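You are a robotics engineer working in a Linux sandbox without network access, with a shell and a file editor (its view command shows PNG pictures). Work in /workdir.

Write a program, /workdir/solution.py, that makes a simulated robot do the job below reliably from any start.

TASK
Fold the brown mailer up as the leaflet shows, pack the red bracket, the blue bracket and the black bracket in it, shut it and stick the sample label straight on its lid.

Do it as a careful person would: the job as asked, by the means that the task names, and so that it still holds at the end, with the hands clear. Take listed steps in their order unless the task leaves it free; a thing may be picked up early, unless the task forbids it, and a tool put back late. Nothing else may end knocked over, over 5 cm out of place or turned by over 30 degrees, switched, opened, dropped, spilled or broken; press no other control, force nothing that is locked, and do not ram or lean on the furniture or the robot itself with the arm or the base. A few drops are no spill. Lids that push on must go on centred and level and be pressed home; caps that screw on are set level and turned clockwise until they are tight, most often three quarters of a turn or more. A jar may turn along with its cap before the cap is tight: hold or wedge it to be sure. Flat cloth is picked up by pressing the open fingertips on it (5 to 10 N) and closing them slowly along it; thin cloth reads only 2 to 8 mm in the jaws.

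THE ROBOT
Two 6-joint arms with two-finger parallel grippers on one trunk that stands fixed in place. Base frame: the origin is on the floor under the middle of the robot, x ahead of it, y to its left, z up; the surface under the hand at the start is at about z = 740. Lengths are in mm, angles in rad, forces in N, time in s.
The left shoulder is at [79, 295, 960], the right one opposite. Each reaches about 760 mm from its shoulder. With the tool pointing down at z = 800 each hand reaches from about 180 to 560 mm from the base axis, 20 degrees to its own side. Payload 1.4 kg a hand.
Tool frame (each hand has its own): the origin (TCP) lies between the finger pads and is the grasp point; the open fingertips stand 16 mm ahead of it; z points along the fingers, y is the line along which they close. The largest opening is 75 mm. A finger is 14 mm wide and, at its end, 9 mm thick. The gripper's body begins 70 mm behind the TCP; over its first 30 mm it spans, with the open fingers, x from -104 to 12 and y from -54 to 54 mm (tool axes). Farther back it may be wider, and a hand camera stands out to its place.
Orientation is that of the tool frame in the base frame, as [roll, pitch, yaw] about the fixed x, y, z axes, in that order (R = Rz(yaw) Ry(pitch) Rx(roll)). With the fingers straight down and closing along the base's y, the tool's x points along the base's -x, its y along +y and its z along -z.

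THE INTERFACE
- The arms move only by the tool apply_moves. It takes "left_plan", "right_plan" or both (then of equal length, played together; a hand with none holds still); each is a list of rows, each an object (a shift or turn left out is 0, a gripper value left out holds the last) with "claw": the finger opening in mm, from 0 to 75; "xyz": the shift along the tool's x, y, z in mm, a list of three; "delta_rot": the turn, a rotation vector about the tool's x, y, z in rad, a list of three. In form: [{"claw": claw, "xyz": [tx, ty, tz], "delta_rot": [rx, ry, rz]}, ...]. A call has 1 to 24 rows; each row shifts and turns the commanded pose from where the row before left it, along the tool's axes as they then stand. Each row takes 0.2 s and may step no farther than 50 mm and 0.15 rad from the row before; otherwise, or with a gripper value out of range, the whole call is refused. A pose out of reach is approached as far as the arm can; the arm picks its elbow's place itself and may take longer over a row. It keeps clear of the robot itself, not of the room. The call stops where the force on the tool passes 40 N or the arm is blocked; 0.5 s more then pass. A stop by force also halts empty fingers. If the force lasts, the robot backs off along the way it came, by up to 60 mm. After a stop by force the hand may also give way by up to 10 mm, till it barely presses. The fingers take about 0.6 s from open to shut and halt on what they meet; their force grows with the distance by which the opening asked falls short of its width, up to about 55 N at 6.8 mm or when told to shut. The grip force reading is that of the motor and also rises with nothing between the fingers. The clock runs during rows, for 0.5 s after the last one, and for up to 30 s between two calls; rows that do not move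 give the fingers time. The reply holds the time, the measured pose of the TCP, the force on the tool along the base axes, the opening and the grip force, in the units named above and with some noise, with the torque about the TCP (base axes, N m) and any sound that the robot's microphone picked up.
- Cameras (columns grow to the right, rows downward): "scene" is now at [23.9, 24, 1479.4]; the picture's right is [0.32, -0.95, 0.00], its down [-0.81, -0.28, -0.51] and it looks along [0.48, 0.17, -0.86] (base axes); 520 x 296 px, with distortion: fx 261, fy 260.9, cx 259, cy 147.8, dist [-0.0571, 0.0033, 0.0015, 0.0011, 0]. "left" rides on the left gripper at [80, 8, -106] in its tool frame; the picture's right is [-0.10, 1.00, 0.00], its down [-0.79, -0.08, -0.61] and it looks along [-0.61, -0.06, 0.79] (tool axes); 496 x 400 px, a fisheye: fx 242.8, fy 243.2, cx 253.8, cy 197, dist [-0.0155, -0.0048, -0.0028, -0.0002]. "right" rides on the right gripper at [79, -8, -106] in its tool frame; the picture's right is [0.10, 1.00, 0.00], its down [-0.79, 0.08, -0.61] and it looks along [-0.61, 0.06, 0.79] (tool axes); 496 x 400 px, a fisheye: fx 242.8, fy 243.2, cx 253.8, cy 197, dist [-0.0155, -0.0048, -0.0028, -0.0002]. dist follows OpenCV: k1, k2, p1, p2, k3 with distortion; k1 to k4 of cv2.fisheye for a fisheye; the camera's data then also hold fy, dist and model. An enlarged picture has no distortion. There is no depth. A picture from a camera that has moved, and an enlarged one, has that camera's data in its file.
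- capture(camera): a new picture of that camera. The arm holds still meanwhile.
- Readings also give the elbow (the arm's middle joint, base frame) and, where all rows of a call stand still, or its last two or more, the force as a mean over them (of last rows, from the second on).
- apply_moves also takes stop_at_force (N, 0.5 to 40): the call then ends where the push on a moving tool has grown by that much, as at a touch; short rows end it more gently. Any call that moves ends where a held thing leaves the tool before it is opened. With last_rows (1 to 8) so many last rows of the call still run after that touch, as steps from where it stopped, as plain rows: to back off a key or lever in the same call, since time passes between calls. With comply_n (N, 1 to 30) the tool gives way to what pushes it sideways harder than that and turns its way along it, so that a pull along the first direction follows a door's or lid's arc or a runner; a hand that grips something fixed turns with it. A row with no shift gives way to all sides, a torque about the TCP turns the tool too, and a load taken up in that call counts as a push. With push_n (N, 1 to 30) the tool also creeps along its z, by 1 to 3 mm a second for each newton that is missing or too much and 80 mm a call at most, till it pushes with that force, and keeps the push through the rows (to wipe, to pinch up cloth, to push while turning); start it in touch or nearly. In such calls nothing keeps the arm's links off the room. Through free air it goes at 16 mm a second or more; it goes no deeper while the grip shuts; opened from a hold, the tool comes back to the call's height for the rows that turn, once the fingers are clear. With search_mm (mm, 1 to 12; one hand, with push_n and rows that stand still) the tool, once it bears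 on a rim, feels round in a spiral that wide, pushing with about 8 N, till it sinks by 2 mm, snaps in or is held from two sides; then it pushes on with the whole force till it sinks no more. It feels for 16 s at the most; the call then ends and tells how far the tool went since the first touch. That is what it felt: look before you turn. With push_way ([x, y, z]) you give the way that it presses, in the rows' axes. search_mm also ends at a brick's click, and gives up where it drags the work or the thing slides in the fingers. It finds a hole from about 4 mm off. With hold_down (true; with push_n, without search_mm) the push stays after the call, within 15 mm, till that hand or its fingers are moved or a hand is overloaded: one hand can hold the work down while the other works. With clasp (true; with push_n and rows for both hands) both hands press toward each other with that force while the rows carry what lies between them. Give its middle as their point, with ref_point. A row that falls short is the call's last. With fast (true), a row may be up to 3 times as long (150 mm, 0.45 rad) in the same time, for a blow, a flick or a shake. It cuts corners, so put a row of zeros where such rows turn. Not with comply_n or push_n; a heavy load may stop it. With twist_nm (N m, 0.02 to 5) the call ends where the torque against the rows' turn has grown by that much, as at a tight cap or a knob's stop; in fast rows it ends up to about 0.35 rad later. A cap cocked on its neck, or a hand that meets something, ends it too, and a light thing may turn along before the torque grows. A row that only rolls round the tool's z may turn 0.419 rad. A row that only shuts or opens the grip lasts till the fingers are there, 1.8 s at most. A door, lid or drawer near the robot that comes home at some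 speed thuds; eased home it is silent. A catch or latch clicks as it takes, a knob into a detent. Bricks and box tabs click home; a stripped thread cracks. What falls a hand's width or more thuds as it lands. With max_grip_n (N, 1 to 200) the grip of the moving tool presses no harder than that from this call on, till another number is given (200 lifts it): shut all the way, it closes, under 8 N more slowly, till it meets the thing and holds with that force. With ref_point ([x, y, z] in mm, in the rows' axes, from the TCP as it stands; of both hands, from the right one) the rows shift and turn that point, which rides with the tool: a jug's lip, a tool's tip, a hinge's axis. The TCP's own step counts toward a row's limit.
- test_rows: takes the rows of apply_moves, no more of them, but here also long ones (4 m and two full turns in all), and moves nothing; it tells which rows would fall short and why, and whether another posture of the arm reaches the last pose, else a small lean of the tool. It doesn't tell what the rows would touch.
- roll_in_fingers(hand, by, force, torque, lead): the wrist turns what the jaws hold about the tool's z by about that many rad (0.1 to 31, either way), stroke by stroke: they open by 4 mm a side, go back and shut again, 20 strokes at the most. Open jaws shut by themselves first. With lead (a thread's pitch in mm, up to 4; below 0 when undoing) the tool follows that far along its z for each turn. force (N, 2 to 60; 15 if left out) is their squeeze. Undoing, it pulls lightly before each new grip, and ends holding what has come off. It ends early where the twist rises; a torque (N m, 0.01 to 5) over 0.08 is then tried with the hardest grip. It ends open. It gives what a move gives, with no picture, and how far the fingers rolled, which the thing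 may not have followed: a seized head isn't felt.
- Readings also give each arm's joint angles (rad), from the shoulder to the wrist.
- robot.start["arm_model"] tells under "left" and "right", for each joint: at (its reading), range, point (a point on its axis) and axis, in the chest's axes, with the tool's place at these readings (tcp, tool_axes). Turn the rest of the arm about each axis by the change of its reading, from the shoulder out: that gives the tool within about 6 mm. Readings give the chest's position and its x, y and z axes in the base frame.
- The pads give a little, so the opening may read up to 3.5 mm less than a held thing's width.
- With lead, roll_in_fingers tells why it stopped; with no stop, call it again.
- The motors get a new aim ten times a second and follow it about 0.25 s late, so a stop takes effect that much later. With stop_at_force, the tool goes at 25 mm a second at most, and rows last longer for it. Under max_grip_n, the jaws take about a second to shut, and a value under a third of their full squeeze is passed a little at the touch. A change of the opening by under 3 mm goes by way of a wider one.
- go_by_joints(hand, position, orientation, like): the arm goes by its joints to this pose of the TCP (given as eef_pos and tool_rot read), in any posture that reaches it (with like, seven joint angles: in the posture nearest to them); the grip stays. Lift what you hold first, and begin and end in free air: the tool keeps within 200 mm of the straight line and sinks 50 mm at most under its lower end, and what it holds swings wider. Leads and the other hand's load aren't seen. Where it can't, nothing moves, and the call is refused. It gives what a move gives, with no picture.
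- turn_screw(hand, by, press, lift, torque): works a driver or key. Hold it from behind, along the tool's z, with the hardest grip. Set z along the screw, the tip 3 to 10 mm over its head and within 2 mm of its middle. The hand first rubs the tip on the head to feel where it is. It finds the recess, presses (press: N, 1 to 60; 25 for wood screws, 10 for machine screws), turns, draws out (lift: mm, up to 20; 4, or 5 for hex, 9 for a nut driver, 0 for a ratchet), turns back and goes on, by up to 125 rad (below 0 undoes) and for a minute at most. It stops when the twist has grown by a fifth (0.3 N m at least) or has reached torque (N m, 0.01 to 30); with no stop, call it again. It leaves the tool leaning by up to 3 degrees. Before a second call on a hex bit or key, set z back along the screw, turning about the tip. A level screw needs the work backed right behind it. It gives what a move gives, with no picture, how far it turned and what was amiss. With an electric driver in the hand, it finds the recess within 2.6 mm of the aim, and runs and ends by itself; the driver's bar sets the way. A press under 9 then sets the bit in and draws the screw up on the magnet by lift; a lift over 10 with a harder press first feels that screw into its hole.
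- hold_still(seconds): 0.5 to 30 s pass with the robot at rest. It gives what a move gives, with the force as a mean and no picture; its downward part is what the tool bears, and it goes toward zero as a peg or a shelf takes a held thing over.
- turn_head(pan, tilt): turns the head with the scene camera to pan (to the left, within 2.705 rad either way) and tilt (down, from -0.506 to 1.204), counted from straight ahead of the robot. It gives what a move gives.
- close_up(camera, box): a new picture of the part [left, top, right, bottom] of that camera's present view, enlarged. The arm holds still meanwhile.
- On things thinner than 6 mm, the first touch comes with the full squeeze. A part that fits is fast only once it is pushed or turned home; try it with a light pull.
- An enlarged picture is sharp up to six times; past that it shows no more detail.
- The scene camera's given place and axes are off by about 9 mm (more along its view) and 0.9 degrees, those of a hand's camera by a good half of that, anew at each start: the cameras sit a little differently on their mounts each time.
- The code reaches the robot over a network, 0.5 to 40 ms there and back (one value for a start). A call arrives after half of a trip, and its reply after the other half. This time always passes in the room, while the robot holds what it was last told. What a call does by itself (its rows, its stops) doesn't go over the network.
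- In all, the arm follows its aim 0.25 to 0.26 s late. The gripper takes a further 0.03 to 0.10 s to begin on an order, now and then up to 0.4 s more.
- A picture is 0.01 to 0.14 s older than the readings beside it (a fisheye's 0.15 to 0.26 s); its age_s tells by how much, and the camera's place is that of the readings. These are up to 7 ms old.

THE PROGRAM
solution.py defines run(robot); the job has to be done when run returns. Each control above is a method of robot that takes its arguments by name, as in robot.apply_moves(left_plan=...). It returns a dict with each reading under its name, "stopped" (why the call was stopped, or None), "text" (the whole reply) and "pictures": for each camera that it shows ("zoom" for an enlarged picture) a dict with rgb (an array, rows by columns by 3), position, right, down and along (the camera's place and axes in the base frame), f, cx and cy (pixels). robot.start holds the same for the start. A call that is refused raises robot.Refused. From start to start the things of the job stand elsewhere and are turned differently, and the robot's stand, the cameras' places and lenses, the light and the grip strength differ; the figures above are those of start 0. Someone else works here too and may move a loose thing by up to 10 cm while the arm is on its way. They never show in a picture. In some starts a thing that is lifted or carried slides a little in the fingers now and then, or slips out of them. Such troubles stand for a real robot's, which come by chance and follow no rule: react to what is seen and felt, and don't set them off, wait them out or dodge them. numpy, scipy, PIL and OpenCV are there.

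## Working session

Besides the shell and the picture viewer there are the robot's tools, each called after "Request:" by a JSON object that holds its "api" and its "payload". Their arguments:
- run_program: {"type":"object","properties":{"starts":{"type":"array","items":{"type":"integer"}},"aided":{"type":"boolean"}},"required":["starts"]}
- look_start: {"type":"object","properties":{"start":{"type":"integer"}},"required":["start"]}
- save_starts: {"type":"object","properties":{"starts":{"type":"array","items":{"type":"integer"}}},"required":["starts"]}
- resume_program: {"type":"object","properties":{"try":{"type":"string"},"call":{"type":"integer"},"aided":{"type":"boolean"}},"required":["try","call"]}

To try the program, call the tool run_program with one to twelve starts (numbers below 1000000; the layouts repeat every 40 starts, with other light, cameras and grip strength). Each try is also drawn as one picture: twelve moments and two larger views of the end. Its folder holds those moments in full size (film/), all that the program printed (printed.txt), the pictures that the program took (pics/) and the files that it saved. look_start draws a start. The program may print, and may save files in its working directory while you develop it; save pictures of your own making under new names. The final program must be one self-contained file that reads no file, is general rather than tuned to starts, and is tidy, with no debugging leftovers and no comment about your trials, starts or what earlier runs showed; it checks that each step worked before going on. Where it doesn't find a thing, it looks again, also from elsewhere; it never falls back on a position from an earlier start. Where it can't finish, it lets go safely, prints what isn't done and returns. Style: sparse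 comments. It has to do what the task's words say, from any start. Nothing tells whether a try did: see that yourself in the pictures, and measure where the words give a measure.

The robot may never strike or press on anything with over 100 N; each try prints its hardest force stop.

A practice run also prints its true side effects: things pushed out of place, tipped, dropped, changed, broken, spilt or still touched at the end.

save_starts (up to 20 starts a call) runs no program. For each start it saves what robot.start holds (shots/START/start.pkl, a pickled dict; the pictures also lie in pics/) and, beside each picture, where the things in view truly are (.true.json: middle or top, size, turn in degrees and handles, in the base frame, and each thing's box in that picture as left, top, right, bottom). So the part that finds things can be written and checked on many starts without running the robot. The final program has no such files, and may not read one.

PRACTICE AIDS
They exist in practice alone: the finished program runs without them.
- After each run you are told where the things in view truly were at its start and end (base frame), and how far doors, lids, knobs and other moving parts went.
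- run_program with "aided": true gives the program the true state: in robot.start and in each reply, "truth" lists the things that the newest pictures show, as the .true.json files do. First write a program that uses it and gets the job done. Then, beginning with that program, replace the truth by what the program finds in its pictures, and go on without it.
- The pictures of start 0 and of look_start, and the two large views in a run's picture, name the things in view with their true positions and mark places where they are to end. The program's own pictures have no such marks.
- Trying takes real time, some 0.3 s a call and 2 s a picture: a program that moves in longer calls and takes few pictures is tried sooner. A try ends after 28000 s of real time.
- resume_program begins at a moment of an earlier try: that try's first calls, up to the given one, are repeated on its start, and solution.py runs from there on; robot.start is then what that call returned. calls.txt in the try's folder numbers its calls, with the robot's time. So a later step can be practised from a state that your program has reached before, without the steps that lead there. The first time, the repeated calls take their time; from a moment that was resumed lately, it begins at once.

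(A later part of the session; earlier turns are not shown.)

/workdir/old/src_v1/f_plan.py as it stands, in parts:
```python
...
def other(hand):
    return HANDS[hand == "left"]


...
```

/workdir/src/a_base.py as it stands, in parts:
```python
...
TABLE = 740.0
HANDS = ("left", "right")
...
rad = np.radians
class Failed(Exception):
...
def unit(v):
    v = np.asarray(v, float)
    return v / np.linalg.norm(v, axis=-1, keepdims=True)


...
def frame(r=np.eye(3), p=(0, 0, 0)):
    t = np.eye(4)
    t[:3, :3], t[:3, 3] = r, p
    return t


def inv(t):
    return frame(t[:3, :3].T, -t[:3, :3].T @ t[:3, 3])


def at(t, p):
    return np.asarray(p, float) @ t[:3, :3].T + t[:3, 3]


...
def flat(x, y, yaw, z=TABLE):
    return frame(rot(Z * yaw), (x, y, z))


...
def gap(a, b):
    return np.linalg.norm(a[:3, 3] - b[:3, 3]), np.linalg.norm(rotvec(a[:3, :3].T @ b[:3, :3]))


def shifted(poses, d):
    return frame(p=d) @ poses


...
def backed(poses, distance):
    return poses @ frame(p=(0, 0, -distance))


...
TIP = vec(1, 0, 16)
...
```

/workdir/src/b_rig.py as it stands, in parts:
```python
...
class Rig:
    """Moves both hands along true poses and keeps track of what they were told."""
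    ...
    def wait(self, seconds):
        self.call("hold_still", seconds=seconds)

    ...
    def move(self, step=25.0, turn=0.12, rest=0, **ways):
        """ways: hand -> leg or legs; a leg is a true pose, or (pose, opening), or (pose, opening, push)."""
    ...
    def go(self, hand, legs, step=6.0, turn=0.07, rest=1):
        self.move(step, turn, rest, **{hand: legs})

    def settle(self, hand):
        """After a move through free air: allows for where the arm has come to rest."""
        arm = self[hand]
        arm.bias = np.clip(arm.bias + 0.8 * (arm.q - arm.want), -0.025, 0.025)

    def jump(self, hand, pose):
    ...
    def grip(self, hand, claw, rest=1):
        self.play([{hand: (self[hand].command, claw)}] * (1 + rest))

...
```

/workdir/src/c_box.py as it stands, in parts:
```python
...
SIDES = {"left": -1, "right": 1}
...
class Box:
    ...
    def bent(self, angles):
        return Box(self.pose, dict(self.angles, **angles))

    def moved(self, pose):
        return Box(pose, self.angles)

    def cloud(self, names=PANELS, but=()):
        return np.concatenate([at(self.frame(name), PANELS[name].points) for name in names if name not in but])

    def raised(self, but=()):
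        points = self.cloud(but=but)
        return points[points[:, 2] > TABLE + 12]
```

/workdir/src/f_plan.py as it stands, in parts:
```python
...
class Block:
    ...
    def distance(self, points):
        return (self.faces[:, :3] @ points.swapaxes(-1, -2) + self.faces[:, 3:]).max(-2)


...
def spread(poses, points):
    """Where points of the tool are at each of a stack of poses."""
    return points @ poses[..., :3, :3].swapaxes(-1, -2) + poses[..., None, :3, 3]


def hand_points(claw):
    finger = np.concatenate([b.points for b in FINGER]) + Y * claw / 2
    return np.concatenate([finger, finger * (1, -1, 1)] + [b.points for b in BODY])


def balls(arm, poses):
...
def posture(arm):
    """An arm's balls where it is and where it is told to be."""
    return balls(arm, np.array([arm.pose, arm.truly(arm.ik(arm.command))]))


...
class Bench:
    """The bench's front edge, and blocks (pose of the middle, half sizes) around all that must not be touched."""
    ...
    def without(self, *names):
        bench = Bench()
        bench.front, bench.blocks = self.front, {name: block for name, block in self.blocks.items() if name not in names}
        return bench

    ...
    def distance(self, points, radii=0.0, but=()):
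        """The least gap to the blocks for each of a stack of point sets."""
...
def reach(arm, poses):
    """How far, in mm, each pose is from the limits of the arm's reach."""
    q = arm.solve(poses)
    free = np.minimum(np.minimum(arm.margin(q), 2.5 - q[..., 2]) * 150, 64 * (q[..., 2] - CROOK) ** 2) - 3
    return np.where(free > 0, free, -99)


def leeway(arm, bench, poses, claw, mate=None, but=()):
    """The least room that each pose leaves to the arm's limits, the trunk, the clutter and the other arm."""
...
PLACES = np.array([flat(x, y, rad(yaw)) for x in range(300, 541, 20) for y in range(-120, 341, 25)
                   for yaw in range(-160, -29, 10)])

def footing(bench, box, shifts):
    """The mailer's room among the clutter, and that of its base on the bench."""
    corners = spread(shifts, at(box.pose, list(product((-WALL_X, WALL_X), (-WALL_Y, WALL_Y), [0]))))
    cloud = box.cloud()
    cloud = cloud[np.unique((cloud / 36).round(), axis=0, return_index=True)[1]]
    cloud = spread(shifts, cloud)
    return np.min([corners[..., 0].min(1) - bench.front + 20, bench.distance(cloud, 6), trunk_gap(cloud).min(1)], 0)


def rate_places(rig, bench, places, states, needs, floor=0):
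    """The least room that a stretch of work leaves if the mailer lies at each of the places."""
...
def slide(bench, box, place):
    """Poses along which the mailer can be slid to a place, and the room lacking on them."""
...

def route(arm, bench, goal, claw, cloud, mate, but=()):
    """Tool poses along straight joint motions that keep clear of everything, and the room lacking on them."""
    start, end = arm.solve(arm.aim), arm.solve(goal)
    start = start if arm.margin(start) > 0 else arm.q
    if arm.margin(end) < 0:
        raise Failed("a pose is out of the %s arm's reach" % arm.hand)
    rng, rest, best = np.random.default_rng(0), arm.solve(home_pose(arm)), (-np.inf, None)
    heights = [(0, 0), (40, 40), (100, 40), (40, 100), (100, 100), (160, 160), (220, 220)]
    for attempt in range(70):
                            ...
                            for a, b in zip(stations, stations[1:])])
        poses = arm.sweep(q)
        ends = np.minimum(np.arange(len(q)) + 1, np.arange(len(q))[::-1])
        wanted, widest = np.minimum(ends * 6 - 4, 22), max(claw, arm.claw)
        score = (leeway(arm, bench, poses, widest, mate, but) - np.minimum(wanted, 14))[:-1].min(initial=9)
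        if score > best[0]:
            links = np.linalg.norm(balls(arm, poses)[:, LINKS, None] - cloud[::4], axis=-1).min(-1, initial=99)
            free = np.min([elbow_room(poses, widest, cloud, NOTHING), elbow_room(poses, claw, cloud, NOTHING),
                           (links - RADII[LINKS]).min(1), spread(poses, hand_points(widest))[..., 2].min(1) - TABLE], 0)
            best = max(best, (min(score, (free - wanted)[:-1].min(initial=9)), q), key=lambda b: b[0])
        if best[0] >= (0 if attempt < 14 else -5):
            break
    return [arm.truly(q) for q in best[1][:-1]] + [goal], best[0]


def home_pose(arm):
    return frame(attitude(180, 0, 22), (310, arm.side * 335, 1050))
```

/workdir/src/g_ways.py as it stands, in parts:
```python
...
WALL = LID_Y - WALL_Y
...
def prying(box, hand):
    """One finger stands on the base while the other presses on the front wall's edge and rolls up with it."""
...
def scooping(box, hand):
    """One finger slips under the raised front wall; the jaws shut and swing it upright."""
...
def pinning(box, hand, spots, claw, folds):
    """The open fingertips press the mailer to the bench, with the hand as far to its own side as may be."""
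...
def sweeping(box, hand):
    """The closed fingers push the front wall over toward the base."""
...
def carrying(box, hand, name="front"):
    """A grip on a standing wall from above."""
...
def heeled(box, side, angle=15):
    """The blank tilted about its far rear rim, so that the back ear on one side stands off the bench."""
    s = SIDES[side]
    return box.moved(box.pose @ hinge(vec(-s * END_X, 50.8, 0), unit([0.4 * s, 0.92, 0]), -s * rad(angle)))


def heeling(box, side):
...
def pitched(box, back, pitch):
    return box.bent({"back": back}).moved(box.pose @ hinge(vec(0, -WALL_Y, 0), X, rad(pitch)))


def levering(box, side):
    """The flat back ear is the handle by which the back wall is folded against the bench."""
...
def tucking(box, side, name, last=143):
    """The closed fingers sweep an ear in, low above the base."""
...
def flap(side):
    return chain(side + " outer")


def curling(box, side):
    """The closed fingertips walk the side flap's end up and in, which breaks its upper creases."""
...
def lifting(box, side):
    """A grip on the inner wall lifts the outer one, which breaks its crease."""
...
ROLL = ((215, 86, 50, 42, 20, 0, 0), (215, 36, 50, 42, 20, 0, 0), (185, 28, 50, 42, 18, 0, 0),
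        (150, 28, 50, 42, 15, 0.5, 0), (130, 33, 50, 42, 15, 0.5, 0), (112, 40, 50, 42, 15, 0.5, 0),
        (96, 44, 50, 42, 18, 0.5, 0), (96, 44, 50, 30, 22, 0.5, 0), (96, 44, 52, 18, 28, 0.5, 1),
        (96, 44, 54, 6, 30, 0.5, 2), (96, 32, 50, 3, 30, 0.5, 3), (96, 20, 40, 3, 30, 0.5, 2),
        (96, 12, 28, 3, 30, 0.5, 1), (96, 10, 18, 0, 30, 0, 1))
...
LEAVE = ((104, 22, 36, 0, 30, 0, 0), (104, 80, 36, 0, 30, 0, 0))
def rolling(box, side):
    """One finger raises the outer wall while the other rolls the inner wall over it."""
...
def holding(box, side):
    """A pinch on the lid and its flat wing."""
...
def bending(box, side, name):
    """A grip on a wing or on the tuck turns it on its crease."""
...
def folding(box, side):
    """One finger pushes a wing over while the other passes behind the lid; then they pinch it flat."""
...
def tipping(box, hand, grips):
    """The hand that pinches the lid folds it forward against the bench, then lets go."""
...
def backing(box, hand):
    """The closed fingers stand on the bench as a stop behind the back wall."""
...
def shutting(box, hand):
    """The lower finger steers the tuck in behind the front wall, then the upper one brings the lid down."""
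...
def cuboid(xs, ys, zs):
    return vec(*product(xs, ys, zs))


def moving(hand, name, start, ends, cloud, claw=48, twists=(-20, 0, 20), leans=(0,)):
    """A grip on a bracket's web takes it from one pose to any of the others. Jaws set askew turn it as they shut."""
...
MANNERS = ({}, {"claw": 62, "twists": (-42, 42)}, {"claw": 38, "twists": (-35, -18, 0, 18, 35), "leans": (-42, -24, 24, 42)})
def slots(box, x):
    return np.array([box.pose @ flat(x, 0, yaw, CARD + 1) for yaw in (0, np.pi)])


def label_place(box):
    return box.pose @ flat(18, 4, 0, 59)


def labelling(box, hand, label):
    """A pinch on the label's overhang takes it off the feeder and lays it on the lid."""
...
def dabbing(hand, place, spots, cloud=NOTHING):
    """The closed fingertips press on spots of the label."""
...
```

```bash
cd /workdir && cat > src/j_job.py <<'E'


# ---------------------------------------------------------------- what each stretch of work needs
# Each gives, for either hand in the lead, the mailer's shapes and the motions that want room.

EARS = {side: [side + " front ear", side + " back ear"] for side in SIDES}
SLOTS = (-42, 0, 42)


def locked(box, side):
    return box.bent({side + " outer": 90, side + " top": 80, side + " inner": 100, **dict.fromkeys(EARS[side], 90)})


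def wall_pin(box, hand):
    return pinning(box, hand, list(product((65, 110, 150), (-10, 20))), 50, [{"front": 90}, {"front": 147}])


def side_pin(box, hand):
    return pinning(box, hand, list(product((30, 45, 58, 70), (-20, -5, 10))), 36, [dict.fromkeys(EARS[other(hand)], 86)])


def front_work(box):
    box = box.bent({"front": max(box.angles["front"], 52)})
    return {h: ([box], [wall_pin(box, other(h)), sweeping(box, h)]) for h in HANDS}


def back_work(box):
    box = box.bent({"front": 84})
    return {h: ([box, pitched(box, 90, 15), pitched(box, 148, 0)], [levering(box, h), heeling(box, h)]) for h in HANDS}


def side_work(box, sides):
    work = {}
    for side in sides:
        ears = [name for name in EARS[side] if box.angles[name] < 65]
        tucked = box.bent(dict.fromkeys(ears, 86))
        work[side] = [box], [rolling(tucked, side), lifting(tucked, side), curling(tucked, side), side_pin(box, other(side)),
                             *[tucking(box.bent(dict.fromkeys(ears[:k], 86)), side, ear) for k, ear in enumerate(ears)]]
    return work


def packing_work(box):
    ways = [moving("right", "", slots(box, x)[0], slots(box, x), box.raised(), twists=[0]) for x in SLOTS[::2]]
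    return {"right": ([box], ways)}


def flap_work(box):
    work = {}
    for holder in HANDS:
        first, second = other(holder) + " wing", holder + " wing"
        pinched = box.bent({first: 172})
        tucked = pinched.bent({"tuck": 53})
        work[holder] = [box], [holding(box, holder), bending(box, other(holder), first),
                               folding(box.bent({first: 35}), other(holder)), bending(pinched, holder, "tuck"),
                               bending(tucked, holder, second), folding(tucked.bent({second: 35}), holder)]
    return work


def shutting_work(box):
    if box.angles["tuck"] < 30:
        box = box.bent({"lid": 22, "tuck": 53, "left wing": 103, "right wing": 103})
    return {h: ([box], [shutting(box, h), backing(box, other(h))]) for h in HANDS}


def closed(box):
    return box.bent({"back": 84, "lid": 97, "tuck": 88, "left wing": 90, "right wing": 90})


# ---------------------------------------------------------------- the job

class Cramped(Failed):
    pass


class Job:
    def __init__(self, robot):
        self.rig = Rig(robot)
        self.bench, self.box, self.label = Bench(), None, None
        self.brackets, self.packed, self.locked = {}, [], []
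        self.doubt, self.shunned = {}, []
        self.labelled = False

    # ------------------------------------------------------------ moving about

    def travel(self, hand, pose, claw, but=(), high=False):
        rig, arm = self.rig, self.rig[hand]
        if not arm.synced:
            rig.jump(hand, arm.pose)
        poses, room = route(arm, self.bench, pose, claw, self.box.cloud(), posture(rig[other(hand)]), but, high)
        if room < -16:
            raise Cramped("the %s hand has no free way" % hand)
        rig.go(hand, list(zip(poses, [arm.claw] * min(2, len(poses) - 1) + [claw] * len(poses))), 45, 0.14)
        rig.settle(hand)

    def park(self, *hands):
        for hand in hands:
            arm = self.rig[hand]
            if gap(arm.aim, home_pose(arm))[0] > 5:
                self.travel(hand, home_pose(arm), arm.claw)

    def choose(self, choices, mate=None, near=None):
        for ways in choices:
            ways.choose(self.rig, self.bench, posture(self.rig[other(ways.hand)]) if mate is None else mate, near)
        return max(choices, key=lambda ways: ways.score)

    def postures(self, *choices):
        """The postures that an arm will pass through in these motions."""
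        return np.concatenate([balls(self.rig[ways.hand], np.array([leg[0] for leg in ways.choose(self.rig, self.bench).legs]))
                               for ways in choices])

    def approach(self, make, mate=None, look=None):
        """Goes to the start of the best of the ways that make() offers, and plans anew on what it sees from there."""
        ways = self.choose(make(), mate)
        for _ in range(4):
            if ways.room < -7:
                raise Cramped("the %s hand has no room" % ways.hand)
            hand, (start, claw, _) = ways.hand, ways.legs[0]
            self.travel(hand, start, claw, ways.but)
            (look or self.observe)(hand)
            ways = self.choose(make(), mate, start)
            if ways.hand != hand:
                self.park(hand)
            elif ways.room >= -7 and max(np.divide(gap(start, ways.legs[0][0]), (22, 0.3))) < 1:
                self.rig.go(hand, ways.legs[0], 12, 0.1, 0)
                return ways
        raise Failed("the work won't lie still")

    def enter(self, hand, leg):
        self.rig.go(hand, leg, 8)
        self.rig.settle(hand)

    def take(self, hand, leg, what):
        self.enter(hand, leg)
        self.rig.go(hand, leg)
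        self.rig.grip(hand, 0)
        if self.rig[hand].width < 1:
            raise Failed("the fingers missed the " + what)

    def drop(self, hand, claw, distance):
        self.rig.grip(hand, claw)
        self.rig.go(hand, backed(self.rig[hand].aim, distance), 12, rest=0)

    def pin(self, make, mate, force):
        ways = self.approach(lambda: [make()], mate)
        pose, claw, _ = ways.legs[1]
        self.enter(ways.hand, backed(pose, 12))
        self.rig.go(ways.hand, [pose, (pose, claw, -Z * force)], 4)

    def unpin(self, hand):
        arm = self.rig[hand]
        self.rig.go(hand, [arm.aim, backed(arm.aim, 40)], 15, rest=0)

    def withdraw(self):
        """Lets go of everything and takes both hands away."""
        for hand, arm in self.rig.arms.items():
            arm.contact = TIP
            if gap(arm.aim, home_pose(arm))[0] > 5:
                try:
                    if not arm.synced:
                        self.rig.jump(hand, arm.pose)
                    self.rig.go(hand, arm.pose, 15, rest=0)
                    self.rig.grip(hand, max(arm.claw, 24))
                    self.rig.go(hand, backed(arm.aim, 35), 12, rest=0)
                except (Failed, self.rig.robot.Refused):
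                    pass
        for hand, arm in self.rig.arms.items():
            try:
                self.park(hand)
            except (Failed, self.rig.robot.Refused):
                self.rig.jump(hand, home_pose(arm))

    def expect(self, angles, doubt=20):
        self.box = self.box.bent(angles)
        self.doubt.update(dict.fromkeys(angles, doubt))

    # ------------------------------------------------------------ making room

    def rate(self, bench, works, places, floor):
        room = np.full(len(places), 99.0)
        for work in works:
            k = np.flatnonzero(room > floor)
            if len(k):
                rooms = [rate_places(self.rig, bench, places[k], *needs, floor) for needs in work.values()]
                room[k] = np.minimum(room[k], np.max(rooms, 0))
        for pose in self.shunned:
            room = room - 12 * np.exp(-(distances(places, pose) / 40) ** 2)
        return room

    def search(self, bench, works, floor):
        """The room at the best place that the mailer can be slid to for these stretches of work, and the place."""
        best = (self.rate(bench, works, self.box.pose[None], floor)[0], self.box.pose)
        top, cost = min(best[0], 13), 2 + distances(PLACES, self.box.pose) / 200
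        for chunk in np.array_split(np.argsort(cost), 10):
            if top >= 11 - cost[chunk[0]] / 2:
                break
            room = self.rate(bench, works, PLACES[chunk], max(floor, top))
            worth = np.minimum(room, 13) - cost[chunk] / 2
            for k in np.argsort(-worth)[:4]:
                if room[k] > floor and worth[k] > top:
                    lack = min(slide(bench, self.box, PLACES[chunk[k]])[1], 0)
                    if worth[k] + lack > top:
                        top, best = worth[k] + lack, (room[k] + lack, PLACES[chunk[k]])
        return best

    def find_place(self, works, wishes=()):
        """Where to do the work; if it can be, a place that also suits the work to come. Clears brackets off it."""
        room, place = self.search(self.bench, [*wishes, *works], 4) if wishes else (0, None)
        if room < 7:
            room, place = self.search(self.bench, works, -8)
        if room < 6 and self.brackets:
            bare = self.bench.without(*self.brackets)
            more, there = self.search(bare, works, room + 3)
            if more > room + 3:
                place, path = there, slide(bare, self.box, there)[0] @ inv(self.box.pose)
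                for colour in list(self.brackets):
                    bench = self.bench.without(*set(self.brackets) - {colour})
                    if (self.rate(bench, works, place[None], -8)[0] < min(more, 9) - 1
                            or (footing(bench, self.box, path) < np.minimum(footing(bare, self.box, path), 8)).any()):
                        self.shelve(colour)
        return place

    def make_room(self, make, wishes=()):
        """Slides the mailer to where the work has room, if it has none here. Tells which hand is to lead."""
        work = make(self.box)
        place = self.find_place([work], wishes)
        for _ in range(6):
            if distances(place, self.box.pose) < 9:
                break
            self.haul(place)
        work = make(self.box)
        return max(work, key=lambda lead: self.rate(self.bench, [{lead: work[lead]}], self.box.pose[None], -12)[0])

    def hauling(self, place):
        """Grips on the front wall; the farther they can take the mailer on its way, the better."""
        box, path, choices = self.box, slide(self.bench, self.box, place)[0], []
        for hand in HANDS:
            ways = carrying(box, hand) if box.angles["front"] > 72 else scooping(box, hand)
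            ways.paths = (path @ inv(box.pose))[:, None] @ ways.steps[-1][0]
            free = [leeway(self.rig[hand], self.bench, np.r_[poses, backed(poses, 45)], 26).reshape(2, -1).min(0)
                    for poses in ways.paths]
            ways.places, ways.progress = path, np.cumprod(np.array(free) > 2, 0).sum(0)
            ways.cost = ways.cost + 60 * (1 - ways.progress / len(path)) + 8 * (ways.progress < len(path))
            choices.append(ways)
        return choices

    def haul(self, place):
        rig, ways = self.rig, self.approach(lambda: self.hauling(place))
        hand, legs, count = ways.hand, ways.legs, max(ways.progress[ways.way], 1)
        scooped = len(legs) > 2
        if scooped:
            self.enter(hand, legs[1])
            rig.go(hand, legs[2:4], 4)
            rig.go(hand, legs[4], 4, rest=2)
            if rig[hand].width < 1:
                raise Failed("the fingers missed the front wall")
            rig.go(hand, legs[5:], 4, 0.08)
        else:
            self.take(hand, legs[1], "front wall")
        rig.go(hand, list(ways.paths[:count, ways.way]), 12, 0.08)
        shift = ways.places[count - 1] @ inv(self.box.pose)
        self.box = self.box.moved(ways.places[count - 1])
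        if scooped:
            rig.wait(4)
            poses = shift @ np.array([leg[0] for leg in legs[5:3:-1]])
            free = leeway(rig[hand], self.bench, np.r_[poses, backed(poses, 45)], 30).reshape(2, -1).min(0)
            rig.go(hand, [rig[hand].aim, *poses[np.cumprod(free > 2) > 0]], 5, 0.08, 0)
            self.expect({"front": max(52, self.box.angles["front"])})
        self.drop(hand, legs[0][1], 45)
        self.park(hand)
        self.observe()

    # ------------------------------------------------------------ the front and back walls

    def pry_front(self):
        rig, ways = self.rig, self.approach(lambda: [prying(self.box, hand) for hand in HANDS])
        hand, k, rest = ways.hand, ways.way, self.box.angles["front"]
        arm, press, span = rig[hand], -18 * Z, 12 + WALL * np.cos(rad(rest))
        claw = min(75, span + 8)
        first = ways.pose(-2 if rest < 5 else 3, claw)[k]
        self.enter(hand, (shifted(first, Z * (10 + WALL * np.sin(rad(rest)))), claw))
        rig.go(hand, [first, (first, claw, press)], 4)
        claw = span - 5
        rig.grip(hand, claw)
        arm.contact = ways.heel[k]
        for angle in range(6, int(ways.roll[k]) + 1, 4):
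            if arm.squeeze < 8:
                claw = min(claw, arm.width - 4)
                if claw < 46:
                    break
                rig.grip(hand, claw)
            rig.go(hand, (ways.pose(angle, arm.width + 4)[k], claw, press))
        rig.wait(6)
        rig.go(hand, (arm.aim, claw, press / 2), rest=0)
        rig.go(hand, (ways.pose(angle, 75)[k], 75, press / 2), 3)
        arm.contact = TIP
        rig.go(hand, [arm.aim, shifted(arm.aim, Z * 20), shifted(ways.pose(angle / 2, 75)[k], Z * 60)], 12, 0.1, 0)
        self.expect({"front": max(rest, 0.7 * angle)})

    def lift_front(self):
        if self.box.angles["front"] > 17 and self.choose([scooping(self.box, hand) for hand in HANDS]).room > 2:
            self.haul(self.find_place([front_work(self.box)], [back_work(self.box)]))
        else:
            self.pry_front()

    def set_front(self):
        rig, hand = self.rig, self.make_room(front_work)
        self.pin(lambda: wall_pin(self.box, other(hand)), self.postures(sweeping(self.box, hand)), 14)
        legs = self.approach(lambda: [sweeping(self.box, hand)]).legs
        self.enter(hand, legs[1])
        rig.go(hand, legs[2:])
        rig.go(hand, (legs[-1][0], 0, 17 * unit(unit(legs[-1][2]) - Z)))
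        rig.wait(8)
        rig.go(hand, [leg[0] for leg in legs[:2:-1] + legs[1::-1]], 8, 0.1, 0)
        self.expect({"front": 85})
        self.unpin(other(hand))

    def set_back(self):
        rig, hand = self.rig, self.make_room(back_work)
        holder = other(hand)
        if self.box.angles["back"] < 30:
            legs = self.approach(lambda: [heeling(self.box, hand)], self.postures(levering(self.box, hand))[:2]).legs
            self.take(holder, legs[1], "front wall")
            rig.go(holder, legs[2], 10, 0.06)
            box, self.box = self.box, heeled(self.box, hand)
            try:
                legs = self.approach(lambda: [levering(box, hand)], look=lambda _: None).legs
                self.take(hand, legs[1], "back ear")
                self.drop(holder, 30, 55)
                self.park(holder)
            finally:
                self.box = box
        else:
            legs = self.approach(lambda: [levering(self.box, hand)]).legs
            self.take(hand, legs[1], "back ear")
        peak = 1 + np.argmin([leg[2][2] for leg in legs])
        self.expect({"back": 85, hand + " back ear": -5})
        rig.go(hand, legs[2:peak], 8, 0.06, 2)
        rig.wait(8)
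        rig.go(hand, legs[peak:-1], 8, 0.06)
        self.drop(hand, 24, 50)

    # ------------------------------------------------------------ the sides

    def tuck_ear(self, side, name):
        legs = self.approach(lambda: [tucking(self.box, side, name)]).legs
        self.enter(side, legs[1])
        self.rig.go(side, legs[2:])
        self.rig.wait(6)
        self.rig.go(side, [leg[0] for leg in legs[-2:-5:-1]] + [backed(legs[-4][0], 60)], 8, 0.1, 0)
        self.expect({name: 82})
        self.observe(side)

    def curl(self, side):
        legs = self.approach(lambda: [curling(self.box, side)]).legs
        self.rig.go(side, legs[1:-3], 5)
        self.rig.wait(5)
        self.rig.go(side, legs[-3:], 10, rest=0)
        self.expect({side + " outer": 3, side + " top": 45, side + " inner": 14})
        self.observe(side)

    def lift(self, side):
        legs = self.approach(lambda: [lifting(self.box, side)]).legs
        self.take(side, legs[1], "inner wall")
        self.rig.go(side, legs[2:-2], 5)
        self.rig.wait(6)
        self.rig.go(side, legs[-2], 8, rest=0)
        self.drop(side, 40, 45)
        self.expect({side + " outer": 40, side + " top": 26, side + " inner": 6})
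        self.observe(side)

    def roll(self, side):
        rig, legs = self.rig, self.approach(lambda: [rolling(self.box, side)]).legs
        clicks = rig.clicks
        self.enter(side, legs[1])
        for leg in legs[2:len(ROLL)]:
            rig.go(side, leg, 5)
        for _ in range(12):
            if rig.clicks > clicks:
                break
            for leg in legs[len(ROLL):-len(LEAVE)]:
                rig.go(side, leg, 5)
        rig.go(side, legs[-len(LEAVE):], 8, rest=0)
        if rig.clicks > clicks:
            self.locked.append(side)
            self.box = locked(self.box, side)
        else:
            self.expect({side + " outer": 55, side + " top": 45, side + " inner": 65}, 30)

    def close_side(self):
        sides = [side for side in SIDES if side not in self.locked]
        side = self.make_room(lambda box: side_work(box, sides),
                              [side_work(self.box, [side]) for side in sides] if len(sides) > 1 else ())
        self.pin(lambda: side_pin(self.box, other(side)), self.postures(rolling(self.box, side)), 17)
        for name in EARS[side] * 2:
            if self.box.angles[name] < 65:
                self.tuck_ear(side, name)
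        if min(self.box.angles[name] for name in EARS[side]) < 55:
            raise Failed("an ear doesn't stay in")
        for _ in range(2):
            if sum(self.box.angles[name] for name in flap(side)) < 40:
                self.curl(side)
        if self.box.angles[side + " outer"] < 22:
            self.lift(side)
        self.roll(side)
        self.unpin(other(side))

    # ------------------------------------------------------------ the brackets

    def carry(self, colour, ends, hands=HANDS):
        """Moves a bracket to one of the poses that ends() gives."""
        def make():
            return [moving(hand, colour, self.brackets[colour], ends(), self.box.raised(), **manner)
                    for hand in hands for manner in MANNERS]

        rig, ways = self.rig, self.approach(make, look=lambda hand: self.spot(colour, hand))
        hand, legs = ways.hand, ways.legs
        self.take(hand, legs[1], colour + " bracket")
        rig.go(hand, legs[2][0], 12)
        self.travel(hand, legs[3][0], 0, ways.but)
        if rig[hand].width < 1:
            raise Failed("the %s bracket has slipped out of the fingers" % colour)
        rig.go(hand, legs[4][0], 8)
        held = rig[hand].width > 1
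        rig.grip(hand, max(26, rig[hand].width + 12))
        rig.go(hand, legs[5][0], 12, rest=0)
        if not held:
            raise Failed("the %s bracket has slipped out of the fingers" % colour)
        return hand, ways.ends[ways.way]

    def shelve(self, colour):
        """Sets a bracket aside to the right, within easy reach."""
        spots = np.array([flat(x, y, rad(yaw)) for x in range(260, 521, 20) for y in range(-420, -59, 20) for yaw in (-90, -50)])
        corners = spread(spots, cuboid((-12, 12), (-33, 33), [30]))
        free = np.min([self.bench.distance(corners, but=[colour]), corners[..., 0].min(1) - self.bench.front + 20,
                       np.linalg.norm(spots[:, None, :3, 3] - self.box.cloud()[::5], axis=-1).min(1) - 40], 0)
        worth = np.minimum(free, 45) - spots[:, 1, 3] / 8 - np.abs(spots[:, 0, 3] - 380) / 12 - 99 * (free < 22)
        spots = spots[np.argsort(-worth)[:6]]
        hand, pose = self.carry(colour, lambda: np.r_[spots, spots @ flat(0, 0, np.pi, 0)])
        self.place_bracket(colour, pose)
        self.park(hand)

    def pack(self):
        if not self.packed:
            self.make_room(packing_work, [flap_work(self.box)])
        colour = min(self.brackets, key=lambda c: self.brackets[c][0, 3])
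        x = SLOTS[len(self.packed)]
        try:
            self.carry(colour, lambda: slots(self.box, x))
        except Cramped:
            self.withdraw()
            return self.shelve(colour)
        self.packed.append(colour)
        self.place_bracket(colour, None)

    # ------------------------------------------------------------ the lid

    def bend(self, hand, name):
        legs = self.approach(lambda: [bending(self.box, hand, name)]).legs
        self.take(hand, legs[1], name)
        self.rig.go(hand, legs[2:6 if name == "tuck" else 5], 5, 0.08, 3)
        if name == "tuck":
            self.rig.wait(4)
        self.rig.go(hand, legs[6 if name == "tuck" else 5:-2], 5, 0.08, 0)
        self.drop(hand, 30, 50)
        self.expect({name: 53 if name == "tuck" else 35})
        self.observe(hand)

    def fold_wing(self, hand):
        """Ends with the wing pinched against the lid."""
        rig, name, holder = self.rig, hand + " wing", other(hand)
        if self.box.angles[name] < 20:
            self.bend(hand, name)
        legs = self.approach(lambda: [folding(self.box, hand)]).legs
        hold = rig[holder].aim
        self.enter(hand, legs[1])
        rig.move(5, 0.1, 1, **{hand: legs[2:-1], holder: [(hold, 0, -leg[2]) for leg in legs[2:-1]]})
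        rig.move(3, 0.1, 2, **{hand: legs[-1], holder: hold})
        rig.wait(6)
        self.expect({name: 170 if rig[hand].width < 12 else 100}, 8)

    def let_go(self, hand):
        arm = self.rig[hand]
        self.rig.go(hand, (shifted(arm.aim, self.box.frame("lid")[:3, 2] * 22), 62), 5, rest=0)
        self.rig.go(hand, backed(arm.aim, 70), 10, rest=0)
        self.expect({hand + " wing": 103})

    def fold_flaps(self):
        rig, holder = self.rig, self.make_room(flap_work, [shutting_work(self.box), self.label_work()])
        worker = other(holder)
        legs = self.approach(lambda: [holding(self.box, holder)], self.postures(folding(self.box, worker))).legs
        self.take(holder, legs[1], "lid")
        self.fold_wing(worker)
        self.drop(holder, 30, 70)
        if self.box.angles["tuck"] < 40:
            self.bend(holder, "tuck")
        self.fold_wing(holder)
        self.let_go(worker)
        self.park(worker)
        legs = self.choose([tipping(self.box, holder, rig[holder].aim[None])]).legs
        poses = np.array([leg[0] for leg in legs[:4]])
        count = int(np.cumprod(leeway(rig[holder], self.bench, poses, 6) > 0).sum())
        if count > 2:
            rig.go(holder, legs[1:count], 5, rest=2)
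            rig.wait(4)
            rig.go(holder, legs[count][0] if count == 4 else legs[1][0], 5, rest=0)
            self.expect({"lid": 25 if count == 4 else 15})
        self.let_go(holder)

    def shut(self):
        rig, hand = self.rig, self.make_room(lambda box: shutting_work(box), [self.label_work()])
        stop = other(hand)
        legs = self.approach(lambda: [backing(self.box, stop)], self.postures(shutting(self.box, hand))).legs
        pose, ahead = legs[1][0], -self.box.pose[:3, 1]
        self.enter(stop, shifted(pose, Z * 4 - ahead * 4))
        pose = shifted(pose, ahead * 9)
        rig.go(stop, [shifted(pose, Z * 3), pose, (pose, 0, -12 * Z)], 4)
        self.box = self.box.moved(shifted(self.box.pose, ahead * 5))
        legs = self.approach(lambda: [shutting(self.box, hand)]).legs
        for leg in legs[1:7]:
            rig.go(hand, leg, 5)
        for leg in legs[7:10]:
            rig.go(hand, leg, 3, rest=2)
        rig.go(hand, [legs[9][0], *legs[10:14]], 5, rest=2)
        rig.wait(5)
        rig.go(hand, legs[14:], 8, rest=0)
        self.box = closed(self.box)
        self.expect({"lid": 97}, 40)
        rig.go(stop, [pose, shifted(pose, Z * 5 - ahead * 15), backed(shifted(pose, Z * 5 - ahead * 15), 40)], 8, rest=0)

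    # ------------------------------------------------------------ the label

    def label_work(self):
        box, bench, work = closed(self.box), self.bench.without(*self.brackets), {}
        for hand in HANDS:
            ways = labelling(box.moved(flat(0, 2000, 0)), hand, self.label)
            if ways.rooms(self.rig[hand], bench, None, ways.steps[:4]).max() > 2:
                good = ways.rooms(self.rig[hand], bench, None, ways.steps[:4]) > 2
                ways = labelling(box, hand, self.label)
                ways.steps = [(poses[good], *more) for poses, *more in ways.steps[4:]]
                work[hand] = [box], [ways, dabbing(other(hand), label_place(box), [(0, 24), (0, -24)])]
        return work or shutting_work(self.box)

    def stick(self):
        rig = self.rig
        ways = self.approach(lambda: [labelling(self.box, hand, self.label) for hand in HANDS], look=self.spot_label)
        hand, legs, place = ways.hand, ways.legs, ways.places[ways.way]
        helper = other(hand)
        self.enter(hand, legs[1])
        rig.go(hand, legs[1])
        rig.grip(hand, 0, 2)
        rig.go(hand, legs[2:4], 5)
        self.travel(hand, legs[4][0], 0, ways.but, True)
        rig.go(hand, legs[5], 5, rest=2)
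        fingers = at(rig[hand].pose, hand_points(14))
        dab = self.approach(lambda: [dabbing(helper, place, [(0, 24)], fingers)], look=lambda _: None).legs
        rig.go(helper, [dab[1], (dab[1][0], 0, -6 * Z)], 5, rest=2)
        rig.go(hand, legs[6], 3, rest=2)
        rig.go(hand, legs[7:9], 4, rest=2)
        rig.go(hand, legs[9], 12, rest=0)
        self.park(hand)
        rig.go(helper, [dab[1][0], dab[0]], rest=0)
        spots = [(0, 6), (0, -12), (0, -30), (-20, -30), (20, -30), (20, 28), (-20, 28)]
        legs = self.approach(lambda: [dabbing(helper, place, spots)], look=lambda _: None).legs
        for above, (pose, _, _) in zip(legs[::2], legs[1::2]):
            rig.go(helper, [above, pose, (pose, 0, -5 * Z)], 8, rest=2)
            rig.go(helper, [pose, above], 8, rest=0)
        self.labelled = True

    # ------------------------------------------------------------ the whole

    def pending(self):
        """The next thing to do, in words, and the step that does it."""
        angles = self.box.angles
        if not self.locked and max(angles[name] for names in EARS.values() for name in names) < 40:
            if angles["front"] < 42:
                return "raise the front wall", self.lift_front
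            if angles["front"] < 79:
                return "set the front wall upright", self.set_front
            if angles["back"] < 79:
                return "set the back wall upright", self.set_back
        if len(self.locked) < 2:
            return "close the sides", self.close_side
        if self.brackets:
            return "pack the brackets", self.pack
        if angles["lid"] < 90:
            if min(angles["left wing"], angles["right wing"]) < 84 or angles["tuck"] < 35:
                return "fold the wings and the tuck", self.fold_flaps
            return "shut the lid", self.shut
        if not self.labelled:
            return "stick the label on", self.stick
        return None, None

    def work(self):
        tries = {}
        while True:
            what, step = self.pending()
            tries[what] = tries.get(what, 0) + 1
            if what is None:
                return
            if tries[what] > 8:
                raise Failed("couldn't " + what)
            try:
                step()
                self.park(*HANDS)
            except (Failed, self.rig.robot.Refused) as trouble:
                print("While trying to %s: %s" % (what, trouble))
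                if isinstance(trouble, Cramped):
                    self.shunned.append(self.box.pose)
                self.doubt = dict.fromkeys(self.box.angles, 25)
                self.withdraw()
            self.observe()
E
python3 - <<'E'
s=open('/workdir/src/f_plan.py').read()
s=s.replace('''def footing(bench''','''def distances(places, pose):
    """How far places lie from a pose, in mm, with turning counted in."""
    return np.linalg.norm((places - pose) * (110, 110, 0, 1), axis=(-2, -1))


def footing(bench''')
s=s.replace('def route(arm, bench, goal, claw, cloud, mate, but=()):','def route(arm, bench, goal, claw, cloud, mate, but=(), high=False):')
s=s.replace('''spread(poses, hand_points(widest))[..., 2].min(1) - TABLE], 0)''','''spread(poses, hand_points(widest))[..., 2].min(1) - TABLE,
                           (at_z(poses, 85) - TABLE - 60) if high else 99 + 0 * ends], 0)''')
s=s.replace('''at_z(poses, 85)''','''backed(poses, -85)[:, 2, 3]''')
open('/workdir/src/f_plan.py','w').write(s)
E
```

```text
(no output)
```

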